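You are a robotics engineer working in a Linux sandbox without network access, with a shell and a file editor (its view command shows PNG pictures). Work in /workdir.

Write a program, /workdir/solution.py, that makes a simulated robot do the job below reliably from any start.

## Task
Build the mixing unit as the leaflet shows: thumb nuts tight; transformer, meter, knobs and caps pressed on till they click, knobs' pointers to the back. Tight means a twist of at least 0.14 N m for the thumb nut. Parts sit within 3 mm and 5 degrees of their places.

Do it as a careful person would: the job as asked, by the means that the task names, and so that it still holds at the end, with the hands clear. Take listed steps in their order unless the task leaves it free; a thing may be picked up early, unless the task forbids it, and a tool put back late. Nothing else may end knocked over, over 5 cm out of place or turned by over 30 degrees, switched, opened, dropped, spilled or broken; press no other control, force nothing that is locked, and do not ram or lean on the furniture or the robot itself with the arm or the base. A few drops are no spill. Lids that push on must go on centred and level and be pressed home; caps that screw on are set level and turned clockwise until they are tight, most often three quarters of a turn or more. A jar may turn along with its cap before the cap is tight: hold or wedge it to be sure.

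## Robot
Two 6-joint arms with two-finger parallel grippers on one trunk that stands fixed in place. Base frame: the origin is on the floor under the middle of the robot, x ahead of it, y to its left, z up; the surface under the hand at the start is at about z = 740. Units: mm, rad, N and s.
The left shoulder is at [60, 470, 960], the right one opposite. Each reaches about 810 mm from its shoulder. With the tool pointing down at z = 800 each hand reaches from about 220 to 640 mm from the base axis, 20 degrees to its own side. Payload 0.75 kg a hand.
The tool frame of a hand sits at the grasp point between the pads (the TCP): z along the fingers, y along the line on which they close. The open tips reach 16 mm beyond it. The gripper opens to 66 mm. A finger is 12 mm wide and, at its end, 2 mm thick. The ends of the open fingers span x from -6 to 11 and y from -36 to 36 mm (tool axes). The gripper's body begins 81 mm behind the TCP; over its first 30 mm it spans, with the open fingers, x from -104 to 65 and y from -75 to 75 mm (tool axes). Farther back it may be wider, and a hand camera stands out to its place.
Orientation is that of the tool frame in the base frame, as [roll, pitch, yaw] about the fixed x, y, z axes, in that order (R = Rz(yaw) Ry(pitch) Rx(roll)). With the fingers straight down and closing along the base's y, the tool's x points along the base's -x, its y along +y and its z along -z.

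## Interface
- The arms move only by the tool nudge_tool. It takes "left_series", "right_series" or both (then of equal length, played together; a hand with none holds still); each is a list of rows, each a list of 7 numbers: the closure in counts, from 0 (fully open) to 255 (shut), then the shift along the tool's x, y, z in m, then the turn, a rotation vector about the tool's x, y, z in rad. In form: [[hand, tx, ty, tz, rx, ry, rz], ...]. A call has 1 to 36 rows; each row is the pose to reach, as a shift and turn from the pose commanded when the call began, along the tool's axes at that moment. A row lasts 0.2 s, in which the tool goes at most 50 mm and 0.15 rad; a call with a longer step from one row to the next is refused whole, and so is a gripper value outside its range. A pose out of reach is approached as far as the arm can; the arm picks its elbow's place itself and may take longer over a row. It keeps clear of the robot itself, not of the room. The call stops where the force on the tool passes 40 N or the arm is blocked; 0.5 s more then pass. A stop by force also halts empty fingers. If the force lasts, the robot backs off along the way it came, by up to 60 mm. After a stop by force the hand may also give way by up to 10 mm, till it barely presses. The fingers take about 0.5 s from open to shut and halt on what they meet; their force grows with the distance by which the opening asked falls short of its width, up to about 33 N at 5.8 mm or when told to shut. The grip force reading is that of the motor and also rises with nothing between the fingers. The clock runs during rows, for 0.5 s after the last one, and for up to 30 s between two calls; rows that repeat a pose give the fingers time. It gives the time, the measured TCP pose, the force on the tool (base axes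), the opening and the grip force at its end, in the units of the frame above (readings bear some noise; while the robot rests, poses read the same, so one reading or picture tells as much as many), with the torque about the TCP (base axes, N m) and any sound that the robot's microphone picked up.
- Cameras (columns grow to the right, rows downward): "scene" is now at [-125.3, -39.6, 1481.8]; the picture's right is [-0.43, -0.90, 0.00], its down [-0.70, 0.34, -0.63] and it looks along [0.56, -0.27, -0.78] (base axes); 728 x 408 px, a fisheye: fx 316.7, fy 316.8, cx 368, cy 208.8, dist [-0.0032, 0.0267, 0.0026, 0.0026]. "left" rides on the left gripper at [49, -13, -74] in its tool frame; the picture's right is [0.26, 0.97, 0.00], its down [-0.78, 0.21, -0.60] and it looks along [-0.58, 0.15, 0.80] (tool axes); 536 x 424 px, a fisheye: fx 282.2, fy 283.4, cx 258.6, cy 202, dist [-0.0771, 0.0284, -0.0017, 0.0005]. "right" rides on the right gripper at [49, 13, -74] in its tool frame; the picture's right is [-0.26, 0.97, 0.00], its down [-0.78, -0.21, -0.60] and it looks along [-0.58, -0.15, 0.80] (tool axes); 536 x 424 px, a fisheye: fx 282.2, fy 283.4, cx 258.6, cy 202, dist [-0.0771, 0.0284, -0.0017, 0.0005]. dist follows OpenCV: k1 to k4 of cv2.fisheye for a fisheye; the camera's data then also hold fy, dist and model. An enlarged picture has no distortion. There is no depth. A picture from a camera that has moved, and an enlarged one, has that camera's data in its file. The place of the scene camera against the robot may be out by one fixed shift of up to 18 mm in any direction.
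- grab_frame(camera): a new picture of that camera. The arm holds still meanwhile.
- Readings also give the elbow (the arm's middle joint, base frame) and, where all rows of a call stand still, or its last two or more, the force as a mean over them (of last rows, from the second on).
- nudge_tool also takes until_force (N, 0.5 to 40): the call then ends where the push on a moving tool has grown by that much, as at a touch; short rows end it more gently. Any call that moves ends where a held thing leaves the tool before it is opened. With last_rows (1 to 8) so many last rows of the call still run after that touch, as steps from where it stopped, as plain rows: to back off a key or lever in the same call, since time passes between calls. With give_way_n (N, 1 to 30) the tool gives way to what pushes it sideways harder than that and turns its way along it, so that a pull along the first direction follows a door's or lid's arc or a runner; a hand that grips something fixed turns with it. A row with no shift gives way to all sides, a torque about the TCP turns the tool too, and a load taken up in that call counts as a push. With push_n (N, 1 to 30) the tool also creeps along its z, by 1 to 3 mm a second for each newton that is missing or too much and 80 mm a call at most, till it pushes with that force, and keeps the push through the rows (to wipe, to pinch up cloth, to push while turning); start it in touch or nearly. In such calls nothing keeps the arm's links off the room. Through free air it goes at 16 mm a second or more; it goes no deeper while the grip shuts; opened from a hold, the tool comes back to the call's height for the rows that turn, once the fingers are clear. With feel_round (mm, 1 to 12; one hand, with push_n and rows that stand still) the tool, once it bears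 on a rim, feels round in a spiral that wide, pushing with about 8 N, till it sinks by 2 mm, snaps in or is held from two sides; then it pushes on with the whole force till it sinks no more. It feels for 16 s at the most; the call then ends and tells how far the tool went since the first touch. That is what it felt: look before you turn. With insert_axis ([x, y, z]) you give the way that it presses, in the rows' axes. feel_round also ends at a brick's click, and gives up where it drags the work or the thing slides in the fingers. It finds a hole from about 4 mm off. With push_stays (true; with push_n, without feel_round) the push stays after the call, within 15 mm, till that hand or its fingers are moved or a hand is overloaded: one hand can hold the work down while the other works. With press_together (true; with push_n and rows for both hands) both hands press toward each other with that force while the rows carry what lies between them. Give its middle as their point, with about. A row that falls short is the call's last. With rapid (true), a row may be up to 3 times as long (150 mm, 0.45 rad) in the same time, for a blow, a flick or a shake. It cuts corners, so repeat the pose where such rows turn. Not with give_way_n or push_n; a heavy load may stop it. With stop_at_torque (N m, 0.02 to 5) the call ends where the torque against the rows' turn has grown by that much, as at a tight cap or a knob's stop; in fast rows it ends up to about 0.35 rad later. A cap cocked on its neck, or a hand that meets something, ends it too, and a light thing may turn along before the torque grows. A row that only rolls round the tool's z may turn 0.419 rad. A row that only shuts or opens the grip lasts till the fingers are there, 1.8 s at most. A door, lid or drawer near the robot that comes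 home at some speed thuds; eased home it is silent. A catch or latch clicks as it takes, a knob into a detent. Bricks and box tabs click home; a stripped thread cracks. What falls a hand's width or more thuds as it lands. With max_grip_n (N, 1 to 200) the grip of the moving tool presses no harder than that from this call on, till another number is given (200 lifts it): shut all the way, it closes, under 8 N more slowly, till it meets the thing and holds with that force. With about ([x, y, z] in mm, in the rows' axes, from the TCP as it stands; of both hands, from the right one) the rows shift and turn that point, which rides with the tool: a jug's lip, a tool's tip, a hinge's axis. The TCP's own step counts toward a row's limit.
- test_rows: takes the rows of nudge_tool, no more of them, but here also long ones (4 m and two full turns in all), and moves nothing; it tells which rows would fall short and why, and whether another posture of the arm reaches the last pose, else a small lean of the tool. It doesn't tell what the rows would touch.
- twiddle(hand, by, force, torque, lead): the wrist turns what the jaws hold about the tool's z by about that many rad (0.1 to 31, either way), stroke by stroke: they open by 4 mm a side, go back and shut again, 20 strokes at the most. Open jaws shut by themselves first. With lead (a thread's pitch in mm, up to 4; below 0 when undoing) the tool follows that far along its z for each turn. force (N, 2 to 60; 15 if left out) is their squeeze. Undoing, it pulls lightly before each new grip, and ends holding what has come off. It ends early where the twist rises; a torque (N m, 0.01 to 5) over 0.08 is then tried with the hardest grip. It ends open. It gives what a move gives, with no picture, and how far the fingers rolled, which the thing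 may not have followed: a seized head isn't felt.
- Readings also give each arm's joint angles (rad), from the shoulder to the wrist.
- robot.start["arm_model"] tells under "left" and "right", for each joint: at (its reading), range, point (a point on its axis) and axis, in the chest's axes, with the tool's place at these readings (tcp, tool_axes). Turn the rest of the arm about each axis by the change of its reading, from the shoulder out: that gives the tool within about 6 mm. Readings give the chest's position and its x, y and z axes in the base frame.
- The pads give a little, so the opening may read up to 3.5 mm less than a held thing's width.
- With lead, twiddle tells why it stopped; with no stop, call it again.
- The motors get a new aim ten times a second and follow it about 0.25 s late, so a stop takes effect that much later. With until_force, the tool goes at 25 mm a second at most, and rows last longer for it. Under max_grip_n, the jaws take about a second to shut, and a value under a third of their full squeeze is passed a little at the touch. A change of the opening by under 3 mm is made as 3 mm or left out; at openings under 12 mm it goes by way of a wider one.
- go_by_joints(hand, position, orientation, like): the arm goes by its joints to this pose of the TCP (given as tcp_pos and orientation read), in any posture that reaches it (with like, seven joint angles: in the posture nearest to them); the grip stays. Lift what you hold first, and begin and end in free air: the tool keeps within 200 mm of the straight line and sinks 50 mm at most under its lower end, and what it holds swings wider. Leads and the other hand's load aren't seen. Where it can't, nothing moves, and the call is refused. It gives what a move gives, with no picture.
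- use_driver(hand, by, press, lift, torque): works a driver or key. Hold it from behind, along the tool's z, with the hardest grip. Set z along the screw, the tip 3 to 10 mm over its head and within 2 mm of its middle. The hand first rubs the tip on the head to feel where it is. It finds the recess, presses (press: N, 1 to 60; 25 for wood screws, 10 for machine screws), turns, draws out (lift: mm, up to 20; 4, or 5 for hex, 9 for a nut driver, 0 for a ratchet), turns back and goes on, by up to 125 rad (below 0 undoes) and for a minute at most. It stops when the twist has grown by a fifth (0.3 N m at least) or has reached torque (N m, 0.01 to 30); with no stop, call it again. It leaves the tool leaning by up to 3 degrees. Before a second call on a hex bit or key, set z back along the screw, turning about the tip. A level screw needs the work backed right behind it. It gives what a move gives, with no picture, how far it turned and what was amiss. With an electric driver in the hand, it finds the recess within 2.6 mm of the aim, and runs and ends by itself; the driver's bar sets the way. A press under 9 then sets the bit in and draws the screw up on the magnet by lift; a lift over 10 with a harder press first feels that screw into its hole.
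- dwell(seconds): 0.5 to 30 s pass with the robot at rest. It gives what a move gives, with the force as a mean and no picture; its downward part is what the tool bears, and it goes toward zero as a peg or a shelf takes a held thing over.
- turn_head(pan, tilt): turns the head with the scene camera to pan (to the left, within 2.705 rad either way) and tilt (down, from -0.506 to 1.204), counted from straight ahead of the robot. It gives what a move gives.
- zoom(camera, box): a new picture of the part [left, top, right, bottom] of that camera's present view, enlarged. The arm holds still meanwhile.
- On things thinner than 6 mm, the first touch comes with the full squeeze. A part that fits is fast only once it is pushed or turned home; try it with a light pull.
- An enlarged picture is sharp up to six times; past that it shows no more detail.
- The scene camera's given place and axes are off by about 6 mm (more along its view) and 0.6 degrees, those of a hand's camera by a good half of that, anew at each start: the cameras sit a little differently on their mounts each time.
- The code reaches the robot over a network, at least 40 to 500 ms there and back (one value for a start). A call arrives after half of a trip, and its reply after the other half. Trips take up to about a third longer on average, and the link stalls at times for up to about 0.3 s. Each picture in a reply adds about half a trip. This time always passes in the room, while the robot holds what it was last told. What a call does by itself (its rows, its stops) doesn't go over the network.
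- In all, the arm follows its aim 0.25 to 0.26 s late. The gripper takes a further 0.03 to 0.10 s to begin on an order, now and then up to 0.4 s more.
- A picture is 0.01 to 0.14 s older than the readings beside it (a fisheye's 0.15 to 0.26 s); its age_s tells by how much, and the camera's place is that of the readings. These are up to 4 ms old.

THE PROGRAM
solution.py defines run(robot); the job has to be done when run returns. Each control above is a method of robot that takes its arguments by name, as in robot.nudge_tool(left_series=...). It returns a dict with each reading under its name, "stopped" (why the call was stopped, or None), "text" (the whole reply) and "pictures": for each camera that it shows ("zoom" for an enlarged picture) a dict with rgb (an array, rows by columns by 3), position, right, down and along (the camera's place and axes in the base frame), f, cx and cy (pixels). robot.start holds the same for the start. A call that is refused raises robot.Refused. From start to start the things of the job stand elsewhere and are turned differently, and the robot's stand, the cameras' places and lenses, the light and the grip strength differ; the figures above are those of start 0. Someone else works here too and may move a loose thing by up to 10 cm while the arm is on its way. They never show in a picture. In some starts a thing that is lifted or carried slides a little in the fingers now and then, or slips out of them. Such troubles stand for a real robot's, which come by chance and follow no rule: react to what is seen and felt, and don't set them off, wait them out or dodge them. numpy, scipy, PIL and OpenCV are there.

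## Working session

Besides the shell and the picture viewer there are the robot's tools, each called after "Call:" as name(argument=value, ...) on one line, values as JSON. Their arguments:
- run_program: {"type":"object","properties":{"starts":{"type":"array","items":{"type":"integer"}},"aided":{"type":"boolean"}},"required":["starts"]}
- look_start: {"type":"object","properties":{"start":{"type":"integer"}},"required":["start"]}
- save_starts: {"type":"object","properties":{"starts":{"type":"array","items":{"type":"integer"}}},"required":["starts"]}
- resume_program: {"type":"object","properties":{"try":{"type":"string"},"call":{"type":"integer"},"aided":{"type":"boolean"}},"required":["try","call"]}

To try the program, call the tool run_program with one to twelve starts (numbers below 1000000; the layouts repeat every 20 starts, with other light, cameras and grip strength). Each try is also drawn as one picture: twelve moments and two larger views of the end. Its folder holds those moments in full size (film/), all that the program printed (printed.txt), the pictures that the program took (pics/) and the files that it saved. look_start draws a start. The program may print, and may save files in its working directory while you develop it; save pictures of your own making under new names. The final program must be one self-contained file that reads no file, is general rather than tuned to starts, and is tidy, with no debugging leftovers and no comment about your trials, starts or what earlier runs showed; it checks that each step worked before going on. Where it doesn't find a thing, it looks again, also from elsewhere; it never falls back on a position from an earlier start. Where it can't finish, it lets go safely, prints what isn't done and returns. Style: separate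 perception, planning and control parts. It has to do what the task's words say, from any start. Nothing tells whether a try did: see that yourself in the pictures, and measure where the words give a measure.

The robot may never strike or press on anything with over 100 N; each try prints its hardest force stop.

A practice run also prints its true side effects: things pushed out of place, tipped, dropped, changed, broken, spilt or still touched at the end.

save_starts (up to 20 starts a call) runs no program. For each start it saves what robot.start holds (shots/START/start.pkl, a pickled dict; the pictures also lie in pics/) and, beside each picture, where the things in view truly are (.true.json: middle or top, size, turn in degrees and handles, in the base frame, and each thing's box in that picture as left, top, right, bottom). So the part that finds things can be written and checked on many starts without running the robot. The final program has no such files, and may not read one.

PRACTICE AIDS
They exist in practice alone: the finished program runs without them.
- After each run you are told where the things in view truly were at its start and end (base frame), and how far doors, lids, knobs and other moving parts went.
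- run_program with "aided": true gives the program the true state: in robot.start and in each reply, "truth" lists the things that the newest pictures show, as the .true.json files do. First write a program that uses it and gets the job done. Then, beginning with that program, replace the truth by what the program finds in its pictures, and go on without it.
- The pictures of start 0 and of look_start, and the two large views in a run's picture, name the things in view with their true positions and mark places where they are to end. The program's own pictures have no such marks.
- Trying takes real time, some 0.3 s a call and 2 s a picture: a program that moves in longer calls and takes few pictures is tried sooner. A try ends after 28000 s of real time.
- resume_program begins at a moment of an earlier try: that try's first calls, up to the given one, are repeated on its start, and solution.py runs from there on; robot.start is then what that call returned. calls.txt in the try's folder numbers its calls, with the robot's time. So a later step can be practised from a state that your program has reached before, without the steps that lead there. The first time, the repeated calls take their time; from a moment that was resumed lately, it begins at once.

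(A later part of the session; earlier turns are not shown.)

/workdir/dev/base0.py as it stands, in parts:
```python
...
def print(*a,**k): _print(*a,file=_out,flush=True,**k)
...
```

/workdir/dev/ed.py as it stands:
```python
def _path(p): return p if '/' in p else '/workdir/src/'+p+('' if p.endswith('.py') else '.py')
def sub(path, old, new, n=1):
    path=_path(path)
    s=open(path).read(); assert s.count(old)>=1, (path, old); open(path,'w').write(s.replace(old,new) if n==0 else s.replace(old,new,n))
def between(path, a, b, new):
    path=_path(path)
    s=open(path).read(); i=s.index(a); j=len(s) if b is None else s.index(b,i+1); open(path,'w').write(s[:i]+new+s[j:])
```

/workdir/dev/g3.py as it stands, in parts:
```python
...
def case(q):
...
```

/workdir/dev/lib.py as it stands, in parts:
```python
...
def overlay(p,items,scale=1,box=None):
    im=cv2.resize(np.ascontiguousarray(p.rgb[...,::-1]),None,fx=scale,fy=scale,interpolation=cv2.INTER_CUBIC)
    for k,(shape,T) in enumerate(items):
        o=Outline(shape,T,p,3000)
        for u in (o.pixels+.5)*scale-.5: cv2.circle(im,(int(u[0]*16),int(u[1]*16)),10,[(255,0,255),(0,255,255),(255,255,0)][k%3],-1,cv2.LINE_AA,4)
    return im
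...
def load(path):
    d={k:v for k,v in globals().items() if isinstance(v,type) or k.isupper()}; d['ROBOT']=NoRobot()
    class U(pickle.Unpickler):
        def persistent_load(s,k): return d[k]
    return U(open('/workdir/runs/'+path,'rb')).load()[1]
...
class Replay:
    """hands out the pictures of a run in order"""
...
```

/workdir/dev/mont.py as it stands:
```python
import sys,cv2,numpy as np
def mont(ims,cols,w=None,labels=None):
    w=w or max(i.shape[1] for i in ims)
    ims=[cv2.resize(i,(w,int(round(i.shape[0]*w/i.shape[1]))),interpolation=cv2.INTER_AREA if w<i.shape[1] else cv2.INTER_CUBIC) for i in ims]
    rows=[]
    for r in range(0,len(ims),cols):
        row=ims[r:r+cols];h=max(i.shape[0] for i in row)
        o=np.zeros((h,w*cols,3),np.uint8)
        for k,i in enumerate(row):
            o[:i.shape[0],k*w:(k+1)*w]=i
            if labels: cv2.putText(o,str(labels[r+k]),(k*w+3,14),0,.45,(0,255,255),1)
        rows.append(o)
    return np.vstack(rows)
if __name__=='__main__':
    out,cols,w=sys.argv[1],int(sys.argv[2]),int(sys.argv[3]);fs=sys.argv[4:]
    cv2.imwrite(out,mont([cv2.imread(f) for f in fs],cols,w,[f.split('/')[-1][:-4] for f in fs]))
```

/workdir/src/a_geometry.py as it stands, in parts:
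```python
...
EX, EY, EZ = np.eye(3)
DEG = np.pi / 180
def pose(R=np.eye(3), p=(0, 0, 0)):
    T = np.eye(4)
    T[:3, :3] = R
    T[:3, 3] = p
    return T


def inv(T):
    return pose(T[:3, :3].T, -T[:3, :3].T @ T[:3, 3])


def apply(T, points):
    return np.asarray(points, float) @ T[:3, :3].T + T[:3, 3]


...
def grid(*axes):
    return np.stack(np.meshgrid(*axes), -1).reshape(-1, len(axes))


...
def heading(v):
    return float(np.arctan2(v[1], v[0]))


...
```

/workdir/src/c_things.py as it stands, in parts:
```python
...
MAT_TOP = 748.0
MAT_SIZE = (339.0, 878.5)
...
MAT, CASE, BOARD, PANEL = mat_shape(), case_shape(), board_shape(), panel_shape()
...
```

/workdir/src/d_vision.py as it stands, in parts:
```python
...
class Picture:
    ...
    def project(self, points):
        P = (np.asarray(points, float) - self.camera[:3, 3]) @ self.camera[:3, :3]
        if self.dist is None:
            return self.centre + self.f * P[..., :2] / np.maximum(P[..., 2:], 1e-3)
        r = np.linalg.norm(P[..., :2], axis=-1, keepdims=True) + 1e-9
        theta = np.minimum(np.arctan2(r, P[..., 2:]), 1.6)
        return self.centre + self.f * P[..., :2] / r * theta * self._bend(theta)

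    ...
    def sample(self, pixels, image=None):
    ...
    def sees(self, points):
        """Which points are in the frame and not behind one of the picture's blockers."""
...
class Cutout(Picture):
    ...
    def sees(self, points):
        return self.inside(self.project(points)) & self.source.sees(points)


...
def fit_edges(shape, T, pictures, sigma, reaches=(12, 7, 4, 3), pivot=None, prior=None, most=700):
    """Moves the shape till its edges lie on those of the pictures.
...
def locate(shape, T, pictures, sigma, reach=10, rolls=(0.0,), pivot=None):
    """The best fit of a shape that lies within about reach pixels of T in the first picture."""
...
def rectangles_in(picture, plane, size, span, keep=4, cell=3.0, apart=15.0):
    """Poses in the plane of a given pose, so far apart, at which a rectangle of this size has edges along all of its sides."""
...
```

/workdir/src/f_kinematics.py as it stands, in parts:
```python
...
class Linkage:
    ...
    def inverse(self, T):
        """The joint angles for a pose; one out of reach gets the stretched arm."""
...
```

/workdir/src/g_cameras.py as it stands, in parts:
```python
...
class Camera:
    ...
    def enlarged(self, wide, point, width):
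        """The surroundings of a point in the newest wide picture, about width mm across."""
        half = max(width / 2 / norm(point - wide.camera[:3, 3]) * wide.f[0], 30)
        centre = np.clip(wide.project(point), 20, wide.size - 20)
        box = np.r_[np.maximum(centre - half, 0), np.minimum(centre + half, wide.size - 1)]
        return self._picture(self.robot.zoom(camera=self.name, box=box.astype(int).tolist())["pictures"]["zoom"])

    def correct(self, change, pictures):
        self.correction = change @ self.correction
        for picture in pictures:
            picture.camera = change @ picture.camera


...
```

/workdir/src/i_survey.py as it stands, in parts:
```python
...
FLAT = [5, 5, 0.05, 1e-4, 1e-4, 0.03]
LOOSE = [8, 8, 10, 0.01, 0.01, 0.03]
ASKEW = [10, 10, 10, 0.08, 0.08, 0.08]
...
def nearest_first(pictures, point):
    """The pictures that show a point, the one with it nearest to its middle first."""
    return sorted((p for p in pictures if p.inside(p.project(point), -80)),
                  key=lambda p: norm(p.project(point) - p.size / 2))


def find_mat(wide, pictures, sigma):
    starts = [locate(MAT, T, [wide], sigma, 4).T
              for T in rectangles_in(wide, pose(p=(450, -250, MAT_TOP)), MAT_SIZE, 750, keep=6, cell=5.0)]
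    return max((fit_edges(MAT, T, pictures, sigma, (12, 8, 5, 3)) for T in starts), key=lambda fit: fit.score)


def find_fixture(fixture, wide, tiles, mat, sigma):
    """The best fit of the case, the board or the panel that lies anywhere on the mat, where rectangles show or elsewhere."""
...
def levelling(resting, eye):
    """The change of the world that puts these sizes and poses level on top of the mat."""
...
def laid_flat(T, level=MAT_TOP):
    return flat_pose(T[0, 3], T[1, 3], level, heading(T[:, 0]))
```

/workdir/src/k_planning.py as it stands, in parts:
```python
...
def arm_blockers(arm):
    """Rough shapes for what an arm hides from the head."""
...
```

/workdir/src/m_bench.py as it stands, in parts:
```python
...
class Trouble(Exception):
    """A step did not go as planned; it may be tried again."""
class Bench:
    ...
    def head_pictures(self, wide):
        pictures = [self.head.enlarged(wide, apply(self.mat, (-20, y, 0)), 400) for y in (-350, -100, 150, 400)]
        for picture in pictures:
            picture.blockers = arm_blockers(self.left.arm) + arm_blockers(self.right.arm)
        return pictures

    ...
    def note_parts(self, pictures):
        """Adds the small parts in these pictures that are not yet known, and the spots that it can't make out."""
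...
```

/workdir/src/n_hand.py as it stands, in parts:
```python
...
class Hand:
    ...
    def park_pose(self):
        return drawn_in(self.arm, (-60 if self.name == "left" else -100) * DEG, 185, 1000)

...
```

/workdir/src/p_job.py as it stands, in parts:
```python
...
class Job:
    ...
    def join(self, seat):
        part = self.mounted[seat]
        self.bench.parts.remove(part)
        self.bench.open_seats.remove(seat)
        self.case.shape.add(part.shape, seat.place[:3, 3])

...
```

```bash
cd /workdir && cat src/m_bench.py
```

```text
# =====================================================================================
# The bench: the robot's hands and head, and what is known about the things on the table
# =====================================================================================


class Trouble(Exception):
    """A step did not go as planned; it may be tried again."""


class Bench:
    def __init__(self, robot):
        self.robot = robot
        self.head = Camera(robot, "scene")
        self.left, self.right = Hand(self, "left"), Hand(self, "right")
        self.hands = (self.left, self.right)
        self.mat = None
        self.case = Fixture("case", copy.deepcopy(CASE), (179.4, 259.2), CASE_RIM, 0.0, 0.72)
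        self.board = Fixture("board", BOARD, (150, 210), BOARD_THICKNESS, 1.0, 0.62)
        self.panel = Fixture("panel", PANEL, (180, 260), PANEL_THICKNESS, 3.5, 0.78)
        self.fixtures = [self.case, self.board, self.panel]
        self.parts = []
        self.open_seats = BOARD_SEATS + NUT_SEATS + KNOB_SEATS + CAP_SEATS
        self.doubts, self.blanks = [], []
        self.lost_at = None

    @property
    def kinds(self):
        """The kinds of the parts that are still loose."""
        return [kind for kind in KINDS if any(seat.kind is kind for seat in self.open_seats)]

    def lacks(self, seat):
        """Whether fewer parts are known for a seat and its likes than are needed."""
        return sum(map(seat.takes, self.parts)) < sum(other.name == seat.name for other in self.open_seats)

    @property
    def decks(self):
        """What forms the top of the unit, if anything does yet."""
        return [Deck(self.case.T @ pose(p=EZ * level), fixture.size, patches)
                for fixture, level, patches in ((self.panel, ON_PANEL, PANEL_PATCHES), (self.board, ON_BOARD, []))
                if fixture not in self.fixtures][:1]

    def things(self, *without):
        """The shapes and poses of all that lies on the table."""
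        return [(thing.shape, thing.T) for thing in self.fixtures + self.parts
                if thing not in without and not self.is_held(thing)]

    def is_held(self, thing):
        return any(thing is hand.held for hand in self.hands)

    def obstacles(self, *without):
        return [(ROOM, self.mat), (STAND, np.eye(4))] + self.things(*without)

    def survey(self):
        for hand in (self.right, self.left):
            hand.draw_back()
        self.note_parts(self.map_table())

    def head_pictures(self, wide):
        pictures = [self.head.enlarged(wide, apply(self.mat, (-20, y, 0)), 400) for y in (-350, -100, 150, 400)]
        for picture in pictures:
            picture.blockers = arm_blockers(self.left.arm) + arm_blockers(self.right.arm)
        return pictures

    def map_table(self):
        """Finds the mat and the three large things on it, and levels the head's camera by them."""
        for head in (None, (-0.3, 0.9), (-0.6, 0.8), (0.1, 0.8)):
            if head:
                self.robot.turn_head(pan=head[0], tilt=head[1])
            wide = self.head.wide()
            self.mat = laid_flat(find_mat(wide, [wide], LOOSE).T)
            tiles = self.head_pictures(wide)
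            for sigma in (LOOSE, [5, 5, 2, 0.005, 0.005, 0.03]):
                fits = {fixture: find_fixture(fixture, wide, tiles, self.mat, sigma) for fixture in self.fixtures}
                fits = {fixture: fit for fixture, fit in fits.items() if fit and fit.score > 0.64}
                log('map', [round(fit.score, 2) for fit in fits.values()])
                if fits:
                    change = levelling([(f.size, fit.T) for f, fit in fits.items()], wide.camera[:3, 3])
                    self.head.correct(change, [wide, *tiles])
            mat = find_mat(wide, tiles, FLAT)
            log('mat', mat.score)
            if len(fits) == len(self.fixtures) and mat.score > 0.5:
                self.mat = mat.T
                for fixture, fit in fits.items():
                    T = laid_flat(change @ fit.T)
                    fixture.T = fit_edges(fixture.shape, T, nearest_first(tiles, T[:3, 3]), FLAT, (4, 3)).T
                return tiles
        raise Trouble("the mat, the case, the board or the panel is not to be seen")

    def note_parts(self, pictures):
        """Adds the small parts in these pictures that are not yet known, and the spots that it can't make out."""
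        fixtures = self.things(*self.parts)
        for picture in pictures:
            picture.blockers += [(shape, T, 1.0) for shape, T in fixtures]
        table, doubts = Ground(self.mat), []
        for picture in pictures:
            for point in table.spots_in(picture):
                if (nearest_first(pictures, point)[0] is picture and distance_to(fixtures, point[None] - EZ * 6) > 6
                        and distance_to(self.things(), point[None]) > 4):
                    part = recognise(picture, point, table, self.kinds)
                    if part and part.score > 0.65 and distance_to(self.things(), part.centre[None]) > 4:
                        self.parts.append(part)
                    elif table.room(point) > 12:
                        doubts.append(point)
            for deck in self.decks:
                doubts += [point for point in deck.spots_in(picture) if all(norm(point - p.centre) > 14 for p in self.parts)]
        for point in doubts:
            if all(norm(point - other) > 12 for other in self.doubts + self.blanks):
                self.doubts.append(point)
        log('parts', [(p.name, p.centre.round().tolist(), round(p.tilt / DEG)) for p in self.parts], 'doubts', np.round(self.doubts).tolist())

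    def view_for(self, point, *how):
        """The hand that is best placed to look at a point, and its pose for that."""
        for hand in sorted(self.hands, key=lambda hand: norm(point - hand.arm.shoulder) + 120 * hand.parked):
            T = plan_view(hand.arm, hand.camera.mount, point, self.obstacles(), self.things(*self.parts), *how)
            if T is not None:
                return hand, T
        return None, None

    def view(self, point, expected, side=None):
        """The part near a point as it looks from close by, or None."""
        hand, T = self.view_for(point, side, 138.0, (32 if side is None else 45) * DEG)
        if not hand:
            return None
        hand.travel(T)
        if hand.arm.opening < 45:
            hand.arm.open_to(50)
        picture = hand.close_up(point, 85)
        picture.blockers = picture.blockers + [(shape, T, -0.3) for shape, T in self.things(*self.parts)]
        part, ground, kinds = None, Ground(self.mat), self.kinds
        for deck in self.decks:
            if deck.room(point) > 0:
                ground, kinds = deck, list(dict.fromkeys(
                    seat.kind for seat in self.open_seats if seat.kind is expected or self.lacks(seat)))
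        for aside in (0 * EX, None, 14 * EX, -14 * EX, 14 * EY, -14 * EY):
            seed = point + aside if aside is not None else part.centre if part else None
            other = recognise(picture, seed, ground, kinds, expected) if seed is not None else None
            if other and distance_to([(self.case.shape, self.case.T)], other.centre[None]) < -2:
                other = None
            part = max(filter(None, (part, other)), key=lambda p: p.merit, default=None)
            if part and part.is_sure and (aside is None or (part.score > 0.8 and norm(part.centre - seed) < 6)):
                break
        log('    view', hand.name, part and (part.name, round(part.score, 2), round(part.merit), part.centre.round(1), round(part.tilt / DEG), round(part.end_margin), round(part.spin_margin)))
        snap(picture, [(part.shape, part.T)] if part else [], 'view')
        return part if part and part.is_sure else None

    def inspect(self, point, expected=None):
        """Puts what a close look shows at a place instead of what was known of it."""
        part = self.view(point, expected)
        for side in (part.T[:3, 2], -part.T[:3, 2]) if part and abs(part.T[2, 2]) < 0.6 else ():
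            if part.top_margin < 15:
                other = self.view(part.centre, part.kind, side)
                part = other if other and other.top_margin > part.top_margin else part
        places = [point, part.centre] if part else [point]
        self.parts = [p for p in self.parts if all(norm((p.centre - place)[:2]) > 11 for place in places)]
        self.doubts = [d for d in self.doubts if all(norm((d - place)[:2]) > 14 for place in places)]
        if part:
            part.inspected = True
            self.parts.append(part)
        else:
            self.blanks.append(point)
        return part

    def scan(self, point):
        hand, T = self.view_for(point, None, 240.0, 20 * DEG, (36, 0, 16))
        if hand:
            hand.travel(T)
            self.note_parts([hand.close_up(point, 240)])

    def look_from_head(self):
        """Finds the large things anew, and any parts that are not yet known."""
        for hand in self.hands:
            if not isinstance(hand.held, Fixture):
                hand.park()
        wide = self.head.wide()
        tiles = self.head_pictures(wide)
        for fixture in self.fixtures:
            if not self.is_held(fixture):
                fit = refind_fixture(fixture, wide, tiles, self.mat)
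                log('   refound', fixture.name, round(fit.score, 2), difference(fit.T, fixture.T) * SC)
                if fit.score > 0.6:
                    fixture.T, fixture.askew = laid_flat(fit.T), False
                if fixture.home is not None and fit.score < 0.75:
                    picture = self.head.enlarged(wide, self.case.T[:3, 3], 560)
                    other = find_askew(fixture, wide, picture, self.case.T)
                    log('   askew', fixture.name, round(other.score, 2), difference(other.T, self.case.T) * SC)
                    snap(picture, [(fixture.shape, other.T)], 'askew')
                    if other.score > max(fit.score + 0.08, 0.55):
                        fixture.T, fixture.askew = other.T, True
        self.note_parts(tiles)

    def recover(self):
        """After a trouble: the hands back off, the table is looked over, and what they hold is put down."""
        for hand in self.hands:
            hand.back_off()
        self.look_from_head()
        for hand in self.hands:
            if hand.held:
                hand.put_aside()

    def looks(self):
        """Ever more thorough looks for parts, with a pause after each: round where one was lost, or from the corners in."""
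        places = apply(self.mat, grid([-115, 55], np.arange(-420, 440, 170), [0]))
        if self.lost_at is None:
            places = sorted(places, key=lambda place: -norm(place - apply(self.mat, (150, 30, 0))))
        else:
            places = [self.lost_at, *sorted(places, key=lambda place: norm(place - self.lost_at))]
            self.blanks = [blank for blank in self.blanks if norm(blank - self.lost_at) > 110]
        for place in [*places[:2], None, *places[2:]]:
            yield self.look_from_head() if place is None else self.scan(place)
            self.doubts.sort(key=lambda doubt: norm(doubt - places[0]))
            while self.doubts and place is not places[0]:
                yield self.inspect(self.doubts.pop(0))
        self.blanks = []
        for part in list(self.parts):
            yield self.inspect(part.centre)

    def search(self, seat):
        """Looks about till the parts for a seat and its likes are known."""
        for _ in chain([None], self.looks()):
            if not self.lacks(seat):
                break
        self.lost_at = None

    def find(self, seat):
        """A part for a seat, freshly seen from close by."""
        for _ in range(4):
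            self.search(seat)
            known = min(filter(seat.takes, self.parts), key=lambda p: norm(p.centre - self.right.arm.shoulder), default=None)
            if known is None:
                break
            part = known if known.inspected else self.inspect(known.centre, known.kind)
            if part and seat.takes(part):
                return part
            self.lost_at = known.centre
        raise Trouble(f"no {seat.name} is to be seen")

    def inspect_neighbours(self, part):
        """Has a close look at what lies in the way of the fingers round a part; gives whether there was any such."""
        neighbours = [p for p in self.parts if not p.inspected and p is not part and norm(p.centre - part.centre) < 60]
        for neighbour in neighbours:
            self.inspect(neighbour.centre, neighbour.kind)
        return bool(neighbours)
```

```bash
cd /workdir && cat src/d_vision.py && cat src/g_cameras.py
```

```text
# =====================================================================================
# Perception: pictures, and fitting the edges of a known shape to them
# =====================================================================================


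FISHEYE_FIELD = 1.0
DIRECTIONS = 12
CHANCE = 0.4


class Picture:
    """One picture, with its lens and the pose of its camera in the frame of the work in hand."""

    def __init__(self, data, camera):
        self.rgb = np.asarray(data["rgb"])
        self.size = np.array(self.rgb.shape[1::-1])
        self.f = np.array([data["f"], data.get("fy", data["f"])], float)
        self.centre = np.array([data["cx"], data["cy"]], float)
        self.dist = np.asarray(data["dist"], float) if data.get("model") == "fisheye" else None
        self.camera = camera
        self.blockers = []
        self.tone = cv2.GaussianBlur(self.rgb.astype(np.float32), (0, 0), 0.9)
        self.even = np.sqrt(self.tone + 10) * 20
        slope = np.linalg.norm(self.even[::4, 2::4] - self.even[::4, :-2:4], axis=2) / 2
        self.grain = max(0.8, float(np.median(slope)))

    @cached_property
    def crests(self):
        """For each direction of an edge, how near each pixel is to the crest of one, 0 to 1."""
        offsets = np.dstack(np.meshgrid(*[np.arange(-4.0, 5)] * 2))
        strengths, tops = [], []
        for normal in np.arange(DIRECTIONS) * np.pi / DIRECTIONS:
            across, along = np.moveaxis(offsets @ rz(normal)[:2, :2], 2, 0)
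            kernel = across * np.exp(-across ** 2 / 1.0 - along ** 2 / 10)
            slope = cv2.filter2D(self.even, -1, kernel / (kernel * across).sum())
            strengths.append(np.sqrt(cv2.transform(slope * slope, np.ones((1, 3)))))
            tops.append(cv2.dilate(strengths[-1], np.uint8((np.abs(along) < 0.6) & (np.abs(across) < 1.6))))
        strengths = np.array(strengths)
        crest = (strengths > 0.92 * np.array(tops)) & (strengths > 0.85 * strengths.max(0))
        sureness = crest * np.sqrt(np.clip((strengths / self.grain - 1.5) / 10, 0, 1))
        return np.array([cv2.GaussianBlur(cv2.dilate(layer, np.ones((3, 3))), (0, 0), 1.2) for layer in sureness])

    def _bend(self, theta):
        t2 = theta * theta
        k = self.dist
        return 1 + t2 * (k[0] + t2 * (k[1] + t2 * (k[2] + t2 * k[3])))

    def project(self, points):
        P = (np.asarray(points, float) - self.camera[:3, 3]) @ self.camera[:3, :3]
        if self.dist is None:
            return self.centre + self.f * P[..., :2] / np.maximum(P[..., 2:], 1e-3)
        r = np.linalg.norm(P[..., :2], axis=-1, keepdims=True) + 1e-9
        theta = np.minimum(np.arctan2(r, P[..., 2:]), 1.6)
        return self.centre + self.f * P[..., :2] / r * theta * self._bend(theta)

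    def rays(self, pixels):
        a = (np.asarray(pixels, float) - self.centre) / self.f
        if self.dist is None:
            d = unit(np.concatenate([a, np.ones_like(a[..., :1])], -1))
        else:
            bent = np.linalg.norm(a, axis=-1, keepdims=True) + 1e-9
            theta = bent
            for _ in range(10):
                theta = bent / self._bend(theta)
            d = np.concatenate([a / bent * np.sin(theta), np.cos(theta)], -1)
        return d @ self.camera[:3, :3].T

    def inside(self, pixels, margin=3):
        ok = ((pixels > margin) & (pixels < self.size - 1 - margin)).all(-1)
        if self.dist is not None:
            ok &= np.linalg.norm((pixels - self.centre) / self.f, axis=-1) < FISHEYE_FIELD
        return ok

    def sample(self, pixels, image=None):
        image = self.tone if image is None else image
        flat = np.asarray(pixels, np.float32).reshape(-1, 2)
        width = 1024
        padded = np.zeros((-(-len(flat) // width) * width, 2), np.float32)
        padded[:len(flat)] = flat
        if not len(flat):
            return np.zeros((*np.shape(pixels)[:-1], 3), np.float32)
        out = cv2.remap(image, padded.reshape(-1, width, 2), None, cv2.INTER_LINEAR,
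                        borderMode=cv2.BORDER_REPLICATE)
        return out.reshape(-1, 3)[:len(flat)].reshape(*np.shape(pixels)[:-1], 3).astype(np.float32)

    def in_frame(self, T):
        """The same picture for work in the frame of a thing that is at T."""
        other = copy.copy(self)
        other.camera = inv(T) @ self.camera
        other.blockers = [(shape, inv(T) @ at, margin) for shape, at, margin in self.blockers]
        return other

    def sees(self, points):
        """Which points are in the frame and not behind one of the picture's blockers."""
        ok = self.inside(self.project(points))
        for shape, T, margin in self.blockers:
            back = inv(T)
            ok[ok] = ~shape.hides(apply(back, points[ok]), apply(back, self.camera[:3, 3]), margin)
        return ok


class Cutout(Picture):
    """The surroundings of a point in a picture, redrawn without distortion at so many pixels a mm."""

    def __init__(self, source, point, width, scale):
        eye, axes = source.camera[:3, 3], source.camera[:3, :3]
        scale = min(scale, 1.6 * source.f[0] / norm(point - eye))
        n, f = int(width * scale), scale * norm(point - eye)
        camera = pose(turn_onto(axes[:, 2], point - eye) @ axes, eye)
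        steps = (np.arange(2 * n) / 2 - 0.25 - n / 2) / f
        pixels = source.project(apply(camera, np.dstack([*np.meshgrid(steps, steps), np.ones((2 * n, 2 * n))])))
        fine = cv2.remap(source.rgb, pixels.astype(np.float32), None, cv2.INTER_LINEAR, borderMode=cv2.BORDER_REPLICATE)
        super().__init__(dict(rgb=cv2.resize(fine, (n, n), interpolation=cv2.INTER_AREA), f=f, cx=n / 2, cy=n / 2), camera)
        self.source, self.scale = source, scale

    def sees(self, points):
        return self.inside(self.project(points)) & self.source.sees(points)


class Outline:
    """The edge points of a shape that one picture should show when the shape is at a pose."""

    def __init__(self, shape, T, picture, most=700):
        eye = apply(inv(T), picture.camera[:3, 3])
        points = shape.edge_points(eye)
        facing = shape.rows[:, 6:9]
        ok = ~facing.any(1) | ((unit(eye - points) * facing).sum(1) > 0.1)
        ok[ok] = picture.sees(apply(T, points[ok]))
        index = np.flatnonzero(ok)
        if len(index) > 2 * most:
            index = index[np.linspace(0, len(index) - 1, 2 * most).astype(int)]
        self.index = index[~shape.hides(points[index], eye)]
        self.points = points[self.index]
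        self.weights = shape.rows[self.index, 10]
        self.picture = picture
        self.pixels = picture.project(apply(T, self.points))
        ahead = picture.project(apply(T, self.points + 0.1 * shape.rows[self.index, 3:6]))
        self.along = unit(ahead - self.pixels)
        self.lengths = shape.step * np.linalg.norm(np.cross(unit(self.points - eye), shape.rows[self.index, 3:6]), axis=1)
        self.normals = self.along[:, ::-1] * (1, -1)

    def find_edges(self, reach, keep=3):
        """Looks across the outline for edges: their offsets in pixels and how sure each is, 0 to 1."""
        s = np.arange(-reach - 3, reach + 4, dtype=float)
        across = self.pixels[:, None] + s[:, None] * self.normals[:, None]
        profile = sum(self.picture.sample(across + k * self.along[:, None]) for k in (-2, 0, 2)) / 3
        slopes = (profile[:, 2:] - profile[:, :-2]) / 2
        slope = np.linalg.norm(slopes, axis=2) + 1e-6
        left, mid, right = slope[:, 1:-3], slope[:, 2:-2], slope[:, 3:-1]
        sharpness = np.clip(3.2 - 4 * np.minimum(slope[:, :-4], slope[:, 4:]) / mid, 0.15, 1)
        strength = np.linalg.norm(slopes[:, 2:-2] * 10 / np.sqrt(profile[:, 3:-3] + 10), axis=2)
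        strength *= (mid > left) & (mid >= right) & (strength > 0.25 * strength.max(1, keepdims=True))
        offset = s[3:-3] + np.clip((left - right) / (2 * (left - 2 * mid + right) - 1e-6), -0.5, 0.5)
        best = np.argsort(-strength, 1)[:, :keep]
        self.offsets = np.take_along_axis(offset, best, 1)
        self.sureness = np.take_along_axis(sharpness * np.clip((strength / self.picture.grain - 1.5) / 3, 0, 1), best, 1)

    def misfit(self, T, scale):
        """Distance from each point to the edge that suits it best, and its robust weight."""
        moved = ((self.picture.project(apply(T, self.points)) - self.pixels) * self.normals).sum(1)
        errors = self.offsets - moved[:, None]
        merit = self.sureness * np.maximum(0, 1 - (errors / scale) ** 2) ** 2
        pick = (np.arange(len(moved)), merit.argmax(1))
        return errors[pick], merit[pick]

    def jacobian(self, T, pivot):
        P = apply(T, self.points)
        here = self.picture.project(P)
        G = np.stack([((self.picture.project(P + 0.01 * e) - here) * self.normals).sum(1) * 100
                      for e in np.eye(3)], 1)
        return np.c_[G, np.cross(P - pivot, G)]

    def shift_scores(self, shifts):
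        """How well the outline lies on edges of its own direction when slid about in the picture."""
        layer = np.round(np.arctan2(*self.normals.T[::-1]) / np.pi * DIRECTIONS).astype(int) % DIRECTIONS
        x, y = (np.clip(np.round(self.pixels[:, i] + shifts[:, i, None]).astype(int), 0, self.picture.size[i] - 1)
                for i in (0, 1))
        return (self.picture.crests[layer, y, x] - CHANCE) @ (self.weights * self.lengths)


class Fit:
    """A fitted pose, the share of its outline that lies on edges, and its standard errors."""

    def __init__(self, T, score, count, covariance):
        self.T, self.score, self.count, self.covariance = T, score, count, covariance
        self.sigma = np.sqrt(np.diag(covariance))


def fit_edges(shape, T, pictures, sigma, reaches=(12, 7, 4, 3), pivot=None, prior=None, most=700):
    """Moves the shape till its edges lie on those of the pictures.

    sigma holds the standard errors of the prior pose: three shifts, then three turns about the pivot.
    """
    prior = T if prior is None else prior
    pivot = prior[:3, 3] if pivot is None else pivot
    anchor = apply(inv(prior), pivot)
    stiffness = np.diag(1 / np.asarray(sigma, float) ** 2)
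    H = stiffness
    for reach in reaches:
        outlines = [o for o in (Outline(shape, T, p, most) for p in pictures) if len(o.index)]
        if not outlines:
            return Fit(T, 0.0, 0, np.linalg.inv(stiffness))
        for o in outlines:
            o.find_edges(reach)
        for scale in np.maximum(np.array([1.3, 1.0, 0.8, 0.6]) * reach, 1.6):
            pivot = apply(T, anchor)
            H = stiffness.copy()
            b = -stiffness @ np.r_[pivot - apply(prior, anchor), rotvec(T @ inv(prior))]
            for o in outlines:
                errors, merit = o.misfit(T, scale)
                J = o.jacobian(T, pivot)
                w = merit * o.weights / (0.6 * scale) ** 2
                H += J.T @ (J * w[:, None])
                b += J.T @ (w * errors)
            step = np.linalg.solve(H, b)
            T = shifted(turned(T, rot(step[3:]), pivot), step[:3])
    merit = np.concatenate([o.misfit(T, 3.0)[1] for o in outlines])
    weights = np.concatenate([o.weights for o in outlines])
    return Fit(T, float(merit @ weights / weights.sum()), len(merit), np.linalg.inv(H))


def slide_to_edges(shape, T, picture, reach, keep=3, most=150):
    """Poses near T, turned about the camera, at which the outline lies best on edges."""
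    outline = Outline(shape, T, picture, most)
    if len(outline.index) < 10:
        return [T]
    stride = max(1.5, reach / 22)
    steps = np.arange(-reach, reach + 0.1, stride)
    shifts = np.stack(np.meshgrid(steps, steps), -1).reshape(-1, 2)
    scores = cv2.GaussianBlur(outline.shift_scores(shifts).reshape(len(steps), -1), (0, 0), 0.8)
    peaks = np.flatnonzero(scores == cv2.dilate(scores, np.ones((5, 5))))
    middle = outline.pixels.mean(0)
    return [turned(T, turn_onto(picture.rays(middle), picture.rays(middle + shifts[i])), picture.camera[:3, 3])
            for i in peaks[np.argsort(-scores.ravel()[peaks])][:keep]]


def locate(shape, T, pictures, sigma, reach=10, rolls=(0.0,), pivot=None):
    """The best fit of a shape that lies within about reach pixels of T in the first picture."""
    first = pictures[0]
    view = unit(T[:3, 3] - first.camera[:3, 3])
    fits = [fit_edges(shape, start, [first], sigma, (7, 4, 3), pivot, T, most=300) for roll in rolls
            for start in slide_to_edges(shape, turned(T, rot(view * roll), T[:3, 3]), first, reach, keep=2)]
    return fit_edges(shape, max(fits, key=lambda f: f.score).T, pictures, sigma, (6, 4, 3), pivot, T)


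def distinct(poses, keep, shift, turn):
    """The first poses that differ from each other by more than this shift or this turn."""
    kept = []
    for T in poses:
        if len(kept) < keep and all((np.array(gap(T, other)) > (shift, turn)).any() for other in kept):
            kept.append(T)
    return kept


def rectangles_in(picture, plane, size, span, keep=4, cell=3.0, apart=15.0):
    """Poses in the plane of a given pose, so far apart, at which a rectangle of this size has edges along all of its sides."""
    n = int(span / cell)
    steps = np.arange(-n, n + 1) * cell
    plan = apply(plane, grid(steps, steps, [0])).reshape(len(steps), len(steps), 3)
    pixels = picture.project(plan)
    view = np.sqrt(picture.sample(pixels) + 10).astype(np.float32)
    valid = picture.inside(pixels)[..., None]
    gx, gy = (cv2.Sobel(view, cv2.CV_32F, i, 1 - i) * valid for i in (1, 0))
    tensor = np.dstack([(gx * gx).sum(2), 2 * (gx * gy).sum(2), (gy * gy).sum(2)])
    a, b = (int(round(side / cell / 2)) for side in size)
    found = []
    for yaw in np.arange(-np.pi / 2, np.pi / 2, min(2.0 / max(a, b), 3 * DEG)):
        c, s = np.cos(yaw), np.sin(yaw)
        spin = cv2.getRotationMatrix2D((n, n), yaw / DEG, 1)
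        t = cv2.warpAffine(tensor, spin, tensor.shape[:2])
        excess = t @ np.float32([c * c - s * s, 2 * c * s, s * s - c * c])
        ends, sides = (np.minimum(np.sqrt(np.maximum(sign * excess, 0)), 4.0) for sign in (1, -1))
        ends, sides = cv2.blur(ends, (3, 2 * b)), cv2.blur(sides, (2 * a, 3))
        score = np.sqrt(np.maximum([np.roll(ends, a, 1), np.roll(ends, -a, 1),
                                    np.roll(sides, b, 0), np.roll(sides, -b, 0)], 0)).sum(0)
        for _ in range(keep):
            _, best, _, (column, row) = cv2.minMaxLoc(score)
            found.append((best, plane @ pose(rz(yaw), rz(yaw) @ (steps[column], steps[row], 0))))
            cv2.circle(score, (column, row), round(apart / cell), 0.0, -1)
    return distinct([T for _, T in sorted(found, key=lambda item: -item[0])], keep, apart, apart / 75)


# =====================================================================================
# Perception: the cameras, and where they truly are
# =====================================================================================


def given_pose(data):
    u, _, v = np.linalg.svd(np.c_[data["right"], data["down"], data["along"]])
    return pose(u @ v, data["position"])


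class Camera:
    """The scene camera. Its correction turns the pose that the robot gives for it into the true one."""

    def __init__(self, robot, name):
        self.robot, self.name = robot, name
        self.correction = np.eye(4)
        self.blockers = []

    def _picture(self, data):
        picture = Picture(data, self.correction @ given_pose(data))
        picture.blockers = list(self.blockers)
        return picture

    def _grab(self):
        return self.robot.grab_frame(camera=self.name)["pictures"][self.name]

    def wide(self):
        return self._picture(self._grab())

    def enlarged(self, wide, point, width):
        """The surroundings of a point in the newest wide picture, about width mm across."""
        half = max(width / 2 / norm(point - wide.camera[:3, 3]) * wide.f[0], 30)
        centre = np.clip(wide.project(point), 20, wide.size - 20)
        box = np.r_[np.maximum(centre - half, 0), np.minimum(centre + half, wide.size - 1)]
        return self._picture(self.robot.zoom(camera=self.name, box=box.astype(int).tolist())["pictures"]["zoom"])

    def correct(self, change, pictures):
        self.correction = change @ self.correction
        for picture in pictures:
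            picture.camera = change @ picture.camera


class HandCamera(Camera):
    """The camera on a hand. It finds its own place on the hand from the fingers in its picture."""

    def __init__(self, robot, arm):
        super().__init__(robot, arm.name)
        self.arm = arm
        self.given_mount = inv(arm.read) @ given_pose(robot.start["pictures"][arm.name])
        self.mount = self.given_mount

    def _grab(self):
        for _ in range(3):
            data = super()._grab()
            read = given_pose(data) @ inv(self.given_mount)
            moved = gap(read, self.arm.read)[0]
            self.arm.read = read
            if moved < 0.8:
                break
        tool = self.arm.tool
        self.correction = tool @ self.mount @ inv(given_pose(data))
        self.blockers = [(hand_shape(self.arm.opening), tool, 1.0)]
        return data

    def finger_view(self):
        """Pictures of the fingers in the frame of the tool, with the opening."""
        wide = self.wide()
        tool = self.arm.tool
        pictures = [wide, self.enlarged(wide, apply(tool, (0, 0, 0)), 40 + self.arm.opening)]
        for picture in pictures:
            picture.camera, picture.blockers = inv(tool) @ picture.camera, []
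        return fingers_shape(self.arm.opening), pictures

    def find_mount(self, views):
        """Sets the mount from views of the fingers; gives how well they fit."""
        eye = self.mount[:3, 3]
        sigma = [4, 4, 4, 0.01, 0.01, 0.01]
        shape, pictures = views[0]
        along = unit(-eye)
        T = max((fit_edges(shape, start, pictures[:1], sigma, (9, 6, 4, 3), eye, np.eye(4))
                 for depth in (-7, -2.5, 2.5, 7)
                 for start in slide_to_edges(shape, pose(p=along * depth), pictures[0], 30)),
                key=lambda f: f.score).T
        fits = [fit_edges(shape, T, pictures, sigma, (8, 5, 3), eye, np.eye(4)) for shape, pictures in views]
        weights = [np.linalg.inv(f.covariance) for f in fits]
        mean = np.linalg.solve(sum(weights), sum(w @ difference(f.T @ pose(p=eye), pose(p=eye))
                                                 for w, f in zip(weights, fits)))
        self.mount = inv(shifted(turned(np.eye(4), rot(mean[3:]), eye), mean[:3])) @ self.mount
        return min(f.score for f in fits)
```

```bash
cd /workdir && cat > dev/r17.py <<'E'
exec(open('/workdir/dev/lib.py').read())
ims=[]
for run in sys.argv[1:]:
    r=Replay(run,2); b=Bench(r)
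    wide=b.head.wide(); f=find_mat(wide,[wide],LOOSE); b.mat=laid_flat(f.T); tiles=b.head_pictures(wide)
    f2=find_mat(wide,tiles,LOOSE)
    print(run,round(f.score,2),f.T[:3,3].round(),round(heading(f.T[:,0])/DEG,1),round(f2.score,2),f2.T[:3,3].round(),round(heading(f2.T[:,0])/DEG,1))
    cv2.imwrite(f'/tmp/m_{run}.png',overlay(wide,[(MAT,f.T),(MAT,f2.T)]))
E
python3 dev/r17.py 042_start207 042_start209 042_start206 042_start201; ls runs | grep -E '3009|2001|166'; python3 dev/mont.py /tmp/r72.png 2 728 /tmp/m_042_start207.png /tmp/m_042_start209.png /tmp/m_042_start206.png /tmp/m_042_start201.png; grep -n "MAT\b\|MAT_SIZE\|MAT_TOP" src/c_things.py
```

```text
042_start207 0.83 [ 464. -193.  743.] 0.2 0.88 [ 460. -285.  748.] 0.3
042_start209 0.88 [ 482. -277.  746.] -0.2 0.8 [ 480. -278.  746.] -0.4
042_start206 0.88 [ 452. -359.  747.] -0.2 0.92 [ 451. -359.  747.] 0.0
042_start201 0.92 [ 467. -252.  760.] 0.0 0.91 [ 465. -255.  761.] 0.1
035_start166
036_start166
037_start166
037_start2001
037_start3009
7:MAT_TOP = 748.0
8:MAT_SIZE = (339.0, 878.5)
30:    s.box(0, 0, TABLE_TOP - MAT_TOP, 0, *MAT_SIZE, edges="tb")
111:    s.box(0, 0, -500, TABLE_TOP - MAT_TOP, 2000, 2000, edges="")
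112:    s.box(0, 0, -500, 0, *MAT_SIZE, edges="")
125:MAT, CASE, BOARD, PANEL = mat_shape(), case_shape(), board_shape(), panel_shape()
```

View /tmp/r72.png

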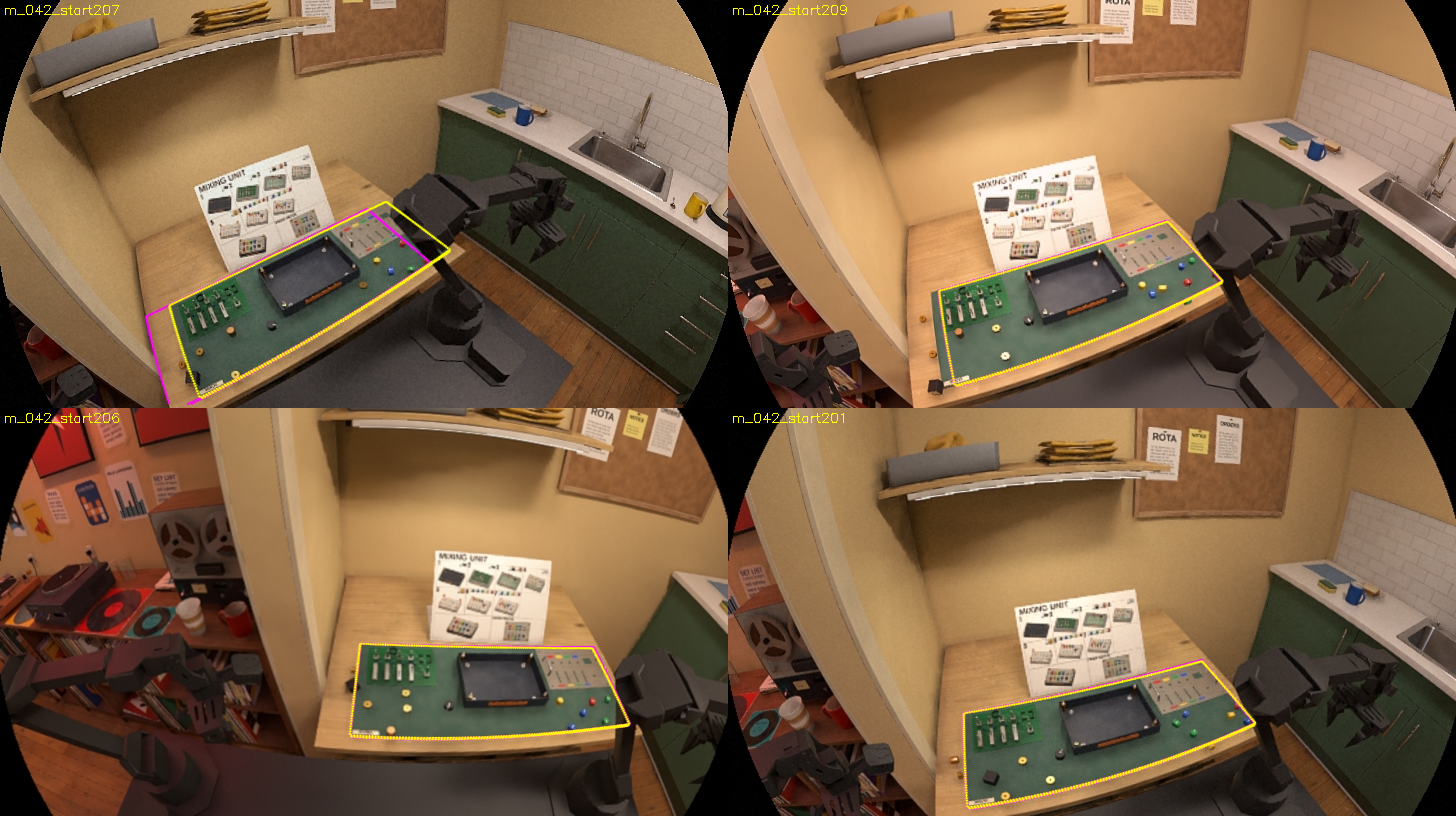

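```bash
cd /workdir && cp -r src backup/src_1450 && python3 - <<'E'
exec(open('/workdir/dev/ed.py').read())
between('i_survey','def find_mat(','def find_fixture(','''def green_step(picture, T):
    """How much greener the picture is just inside the two ends of the mat at a pose than just outside them."""
    ends = grid(np.linspace(-160, 160, 33), [-MAT_SIZE[1] / 2, MAT_SIZE[1] / 2], [0])
    inner, outer = (apply(T, ends + side * np.sign(ends) * EY) for side in (-7, 7))
    colours = picture.sample(picture.project(np.array([inner, outer])))
    green = (colours[..., 1] - colours[..., 0]) / (colours[..., 1] + colours[..., 0] + 10)
    return (green[0] - green[1]) @ (picture.sees(inner) & picture.sees(outer) & (green[1] < 0))


def find_mat(wide):
    """The fit of the mat. An arm may hide an end of it, so it is also slid along to where the green ends."""
    T = max((fit_edges(MAT, locate(MAT, T, [wide], LOOSE, 4).T, [wide], LOOSE, (12, 8, 5, 3))
             for T in rectangles_in(wide, pose(p=(450, -250, MAT_TOP)), MAT_SIZE, 750, keep=6, cell=5.0)),
            key=lambda fit: fit.score).T
    T = max((T @ pose(p=EY * y) for y in np.arange(-200, 201, 3)), key=lambda T: green_step(wide, T))
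    return fit_edges(MAT, T, [wide], LOOSE, (4, 3))


''')
E
cat > dev/r17.py <<'E'
exec(open('/workdir/dev/lib.py').read())
import re
ims=[]
for run in sys.argv[1:]:
    run=run.split('/')[-1]
    try:
        r=Replay(run,2); b=Bench(r)
        wide=b.head.wide()
    except Exception as e: print(run,'skip'); continue
    f=find_mat(wide)
    try: old=load(run+'/s0.ck').bench; o=(old.mat[:2,3].round(),old.case.T[:2,3].round())
    except Exception as e: o=None
    print(run,round(f.score,2),f.T[:3,3].round(),round(heading(f.T[:,0])/DEG,1),round(green_step(wide,f.T),1),o)
    cv2.imwrite(f'/tmp/m_{run}.png',overlay(wide,[(MAT,f.T)]))
E
python3 dev/r17.py runs/042* runs/03[5-9]* 2>&1 | tail -40; grep -n "def draw_back" -A22 src/n_hand.py; grep -n "def arm_blockers" -A14 src/*.py
```

```text
042_start201 0.92 [ 468. -252.  759.] -0.0 7.8 (array([ 462., -250.]), array([ 474., -251.]))
042_start203 0.92 [ 449. -191.  751.] 0.0 8.1 (array([ 458., -191.]), array([ 469., -192.]))
042_start204 0.94 [ 444. -250.  762.] 0.1 6.9 (array([ 441., -245.]), array([ 452., -246.]))
042_start206 0.88 [ 453. -359.  747.] -0.2 6.5 None
042_start207 0.84 [ 467. -281.  741.] 0.2 5.6 (array([ 462., -279.]), array([ 473., -281.]))
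042_start208 0.86 [ 476. -236.  745.] -0.1 5.5 (array([ 468., -242.]), array([ 479., -242.]))
042_start209 0.89 [ 475. -248.  756.] -0.5 6.2 (array([ 457., -253.]), array([ 468., -254.]))
042_start210 0.93 [ 467. -203.  752.] 0.3 7.5 (array([ 465., -204.]), array([ 477., -205.]))
042_start213 0.87 [ 463. -229.  739.] -0.6 5.1 (array([ 458., -237.]), array([ 469., -238.]))
042_start214 0.87 [ 517. -279.  760.] -0.8 6.7 (array([ 509., -283.]), array([ 520., -284.]))
035_start162 0.91 [ 513. -249.  746.] 0.1 7.1 (array([ 512., -252.]), array([ 524., -253.]))
035_start165 0.91 [ 502. -191.  751.] -0.9 6.1 (array([ 499., -194.]), array([ 510., -195.]))
035_start166 0.81 [ 472. -352.  748.] 0.0 6.0 (array([ 459., -348.]), array([ 471., -348.]))
035_start171 0.95 [ 393. -196.  747.] -0.1 9.6 (array([ 399., -198.]), array([ 410., -198.]))
036_start162 0.91 [ 513. -249.  747.] 0.2 6.9 (array([ 511., -253.]), array([ 522., -254.]))
036_start165 0.91 [ 502. -191.  751.] -0.9 6.1 (array([ 499., -194.]), array([ 510., -195.]))
036_start166 0.82 [ 474. -351.  746.] 0.1 5.9 (array([ 460., -346.]), array([ 471., -348.]))
036_start171 0.95 [ 393. -196.  747.] -0.1 9.6 (array([ 399., -198.]), array([ 410., -198.]))
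037_start162 0.91 [ 513. -249.  747.] 0.2 6.9 (array([ 511., -252.]), array([ 522., -254.]))
037_start165 0.91 [ 502. -191.  751.] -0.9 6.1 (array([ 499., -194.]), array([ 510., -195.]))
037_start166 0.83 [ 465. -354.  758.] 0.1 5.8 (array([ 459., -348.]), array([ 471., -348.]))
037_start172 0.86 [ 459. -357.  760.] -0.8 6.2 (array([ 455., -355.]), array([ 467., -357.]))
037_start175 0.94 [ 470. -152.  758.] -0.5 7.4 (array([ 467., -148.]), array([ 478., -148.]))
037_start180 0.86 [ 464. -351.  756.] -0.5 4.9 (array([ 458., -346.]), array([ 469., -349.]))
037_start2001 0.92 [ 465. -246.  767.] -0.1 7.7 (array([ 462., -241.]), array([ 473., -243.]))
037_start2004 0.92 [ 454. -228.  757.] 0.4 6.4 (array([ 456., -228.]), array([ 467., -229.]))
037_start3007 0.87 [ 449. -307.  753.] -0.3 6.0 (array([ 451., -304.]), array([ 462., -305.]))
037_start3009 0.92 [ 464. -252.  769.] 0.2 7.5 (array([ 453., -247.]), array([ 464., -248.]))
038_start165 skip
039_start162 skip
27:    def draw_back(self):
28-        """Clears the head's view before anything is known: first straight back from the walls, then in."""
29-        self.arm.send([shifted(self.arm.aim, (-120, 15 * self.arm.linkage.sense, 0))])
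30-        self.arm.swing([self.arm.linkage.inverse(self.park_pose())])
31-        self.parked = True
32-
33-    def park(self):
34-        if not self.parked:
35-            self._go(self.park_pose())
36-            self.parked = True
37-
38-    def travel(self, goal):
39-        """Goes through free air to a pose, with the other arm out of the way."""
40-        for other in self.bench.hands:
41-            if other is not self:
42-                other.park()
43-        self.parked = False
44-        self._go(goal)
45-
46-    def _go(self, goal):
47-        load = [apply(self.hold, self.held.shape.rows[::8, :3])] if self.held else []
48-        stops = route(self.arm, goal, self.bench.obstacles(), load)
49-        if stops is None:
src/k_planning.py:50:def arm_blockers(arm):
src/k_planning.py-51-    """Rough shapes for what an arm hides from the head."""
src/k_planning.py-52-    joints, _, T = arm.linkage.frames(arm.joints)
src/k_planning.py-53-    chain = [joints[0] - EZ * 150, joints[0], joints[2], joints[3], apply(T, (0, 0, -90))]
src/k_planning.py-54-    blockers = [(hand_shape(arm.opening), arm.tool, -4.0)]
src/k_planning.py-55-    for a, b in zip(chain, chain[1:]):
src/k_planning.py-56-        link = Shape(1e3)
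src/k_planning.py-57-        link.cylinder(0, 0, -40, norm(b - a) + 40, 105)
src/k_planning.py-58-        blockers.append((link, pose(turn_onto(EZ, b - a), a), 0.0))
src/k_planning.py-59-    return blockers
src/k_planning.py-60-
src/k_planning.py-61-
src/k_planning.py-62-def finger_room(T, opening, obstacles, near=30.0):
src/k_planning.py-63-    return distance_to(obstacles, apply(T, finger_points(opening)), near)
src/k_planning.py-64-
```

```bash
cd /workdir && python3 - <<'E'
exec(open('/workdir/dev/ed.py').read())
between('m_bench','    def head_pictures(','    def note_parts(','''    def head_picture(self):
        wide = self.head.wide()
        wide.blockers = arm_blockers(self.left.arm) + arm_blockers(self.right.arm)
        return wide

    def head_tiles(self, wide):
        """Enlarged pictures of the whole mat."""
        tiles = [self.head.enlarged(wide, apply(self.mat, (-20, y, 0)), 400) for y in (-350, -100, 150, 400)]
        for tile in tiles:
            tile.blockers = list(wide.blockers)
        return tiles

    def level_head(self, pictures, resting):
        """Corrects the head's camera so that flat things of these sizes and poses lie level; gives their new poses."""
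        change = levelling(resting, pictures[0].camera[:3, 3])
        self.head.correct(change, pictures)
        return [laid_flat(change @ T) for _, T in resting]

    def map_table(self):
        """Finds the mat and the three large things on it, and levels the head's camera by them."""
        for head in (None, (-0.3, 0.9), (-0.6, 0.8), (0.1, 0.8)):
            if head:
                self.robot.turn_head(pan=head[0], tilt=head[1])
            wide = self.head_picture()
            mat = find_mat(wide)
            self.mat, = self.level_head([wide], [(MAT_SIZE, mat.T)])
            tiles = self.head_tiles(wide)
            fits = [find_fixture(fixture, wide, tiles, self.mat, LOOSE) for fixture in self.fixtures]
            log('map', round(mat.score, 2), [fit and round(fit.score, 2) for fit in fits])
            if mat.score > 0.5 and all(fit and fit.score > 0.62 for fit in fits):
                for sigma in (NEARLY_FLAT, FLAT):
                    places = self.level_head([wide, *tiles], [(f.size, fit.T) for f, fit in zip(self.fixtures, fits)])
                    fits = [fit_edges(fixture.shape, T, nearest_first(tiles, T[:3, 3]), sigma, (6, 4, 3))
                            for fixture, T in zip(self.fixtures, places)]
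                for fixture, fit in zip(self.fixtures, fits):
                    fixture.T = fit.T
                self.mat = fit_edges(MAT, laid_flat(find_mat(wide).T), tiles, FLAT, (12, 8, 5, 3)).T
                return tiles
        raise Trouble("the mat, the case, the board or the panel is not to be seen")

''')
sub('m_bench','''        wide = self.head.wide()
        tiles = self.head_pictures(wide)
        for fixture in self.fixtures:
            if not''','''        wide = self.head_picture()
        tiles = self.head_tiles(wide)
        for fixture in self.fixtures:
            if not''')
sub('i_survey','LOOSE = [8','NEARLY_FLAT = [5, 5, 2, 0.005, 0.005, 0.03]\nLOOSE = [8')
E
grep -n "head_pictures\|head\.wide" src/*.py
cat > dev/r16.py <<'E'
exec(open('/workdir/dev/lib.py').read())
_loc=locate; N=[0]
def locate(*a,**k):
    N[0]+=1; return _loc(*a,**k)
L=[]
def log(*a): L.append(' '.join(map(str,a)))
for run in sys.argv[1:]:
    run=run.split('/')[-1]
    try:
        r=Replay(run,2); b=Bench(r); r.files[0]
    except Exception as e: print(run,'skip'); continue
    try: old=load(run+'/s0.ck').bench
    except Exception: old=None
    for h in b.hands: h.arm.joints=h.arm.linkage.inverse(h.park_pose()); h.arm.read=h.park_pose()
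    L.clear(); N[0]=0; t=time.time()
    try: b.map_table()
    except Exception as e: print(run,'FAIL',L,repr(e)[:80]); continue
    print(run,*L,f'n{N[0]} {time.time()-t:.0f}s',*[f'{(inv(b.mat)@f.T)[:2,3].round()} {heading(f.T[:,0])/DEG:.0f}' for f in b.fixtures], old and (b.case.T-old.case.T)[:2,3].round(1),flush=True)
E
grep -n "self.joints\b" src/h_control.py | head -5
(python3 dev/r16.py runs/042* runs/037_start[23]00* > /tmp/a.txt 2>&1 &  python3 dev/r16.py runs/035* runs/037_start1* runs/034* > /tmp/b.txt 2>&1; wait); cat /tmp/a.txt /tmp/b.txt | cut -c1-200
```

```text
src/m_bench.py:59:        wide = self.head.wide()
47:        return self.calibration.true_pose(self.joints)
89:        q = self.joints
99:        path, self.aim_is_known = [self.joints], False
111:        stops = np.array([self.joints, *path])
116:            miss = np.clip(self.joints - stops[-1], -0.01, 0.01)
Traceback (most recent call last):
  File "/workdir/dev/r16.py", line 14, in <module>
    for h in b.hands: h.arm.joints=h.arm.linkage.inverse(h.park_pose()); h.arm.read=h.park_pose()
                      ^^^^^^^^^^^^
AttributeError: property 'joints' of 'Arm' object has no setter
Traceback (most recent call last):
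  File "/workdir/dev/r16.py", line 14, in <module>
    for h in b.hands: h.arm.joints=h.arm.linkage.inverse(h.park_pose()); h.arm.read=h.park_pose()
                      ^^^^^^^^^^^^
AttributeError: property 'joints' of 'Arm' object has no setter
```

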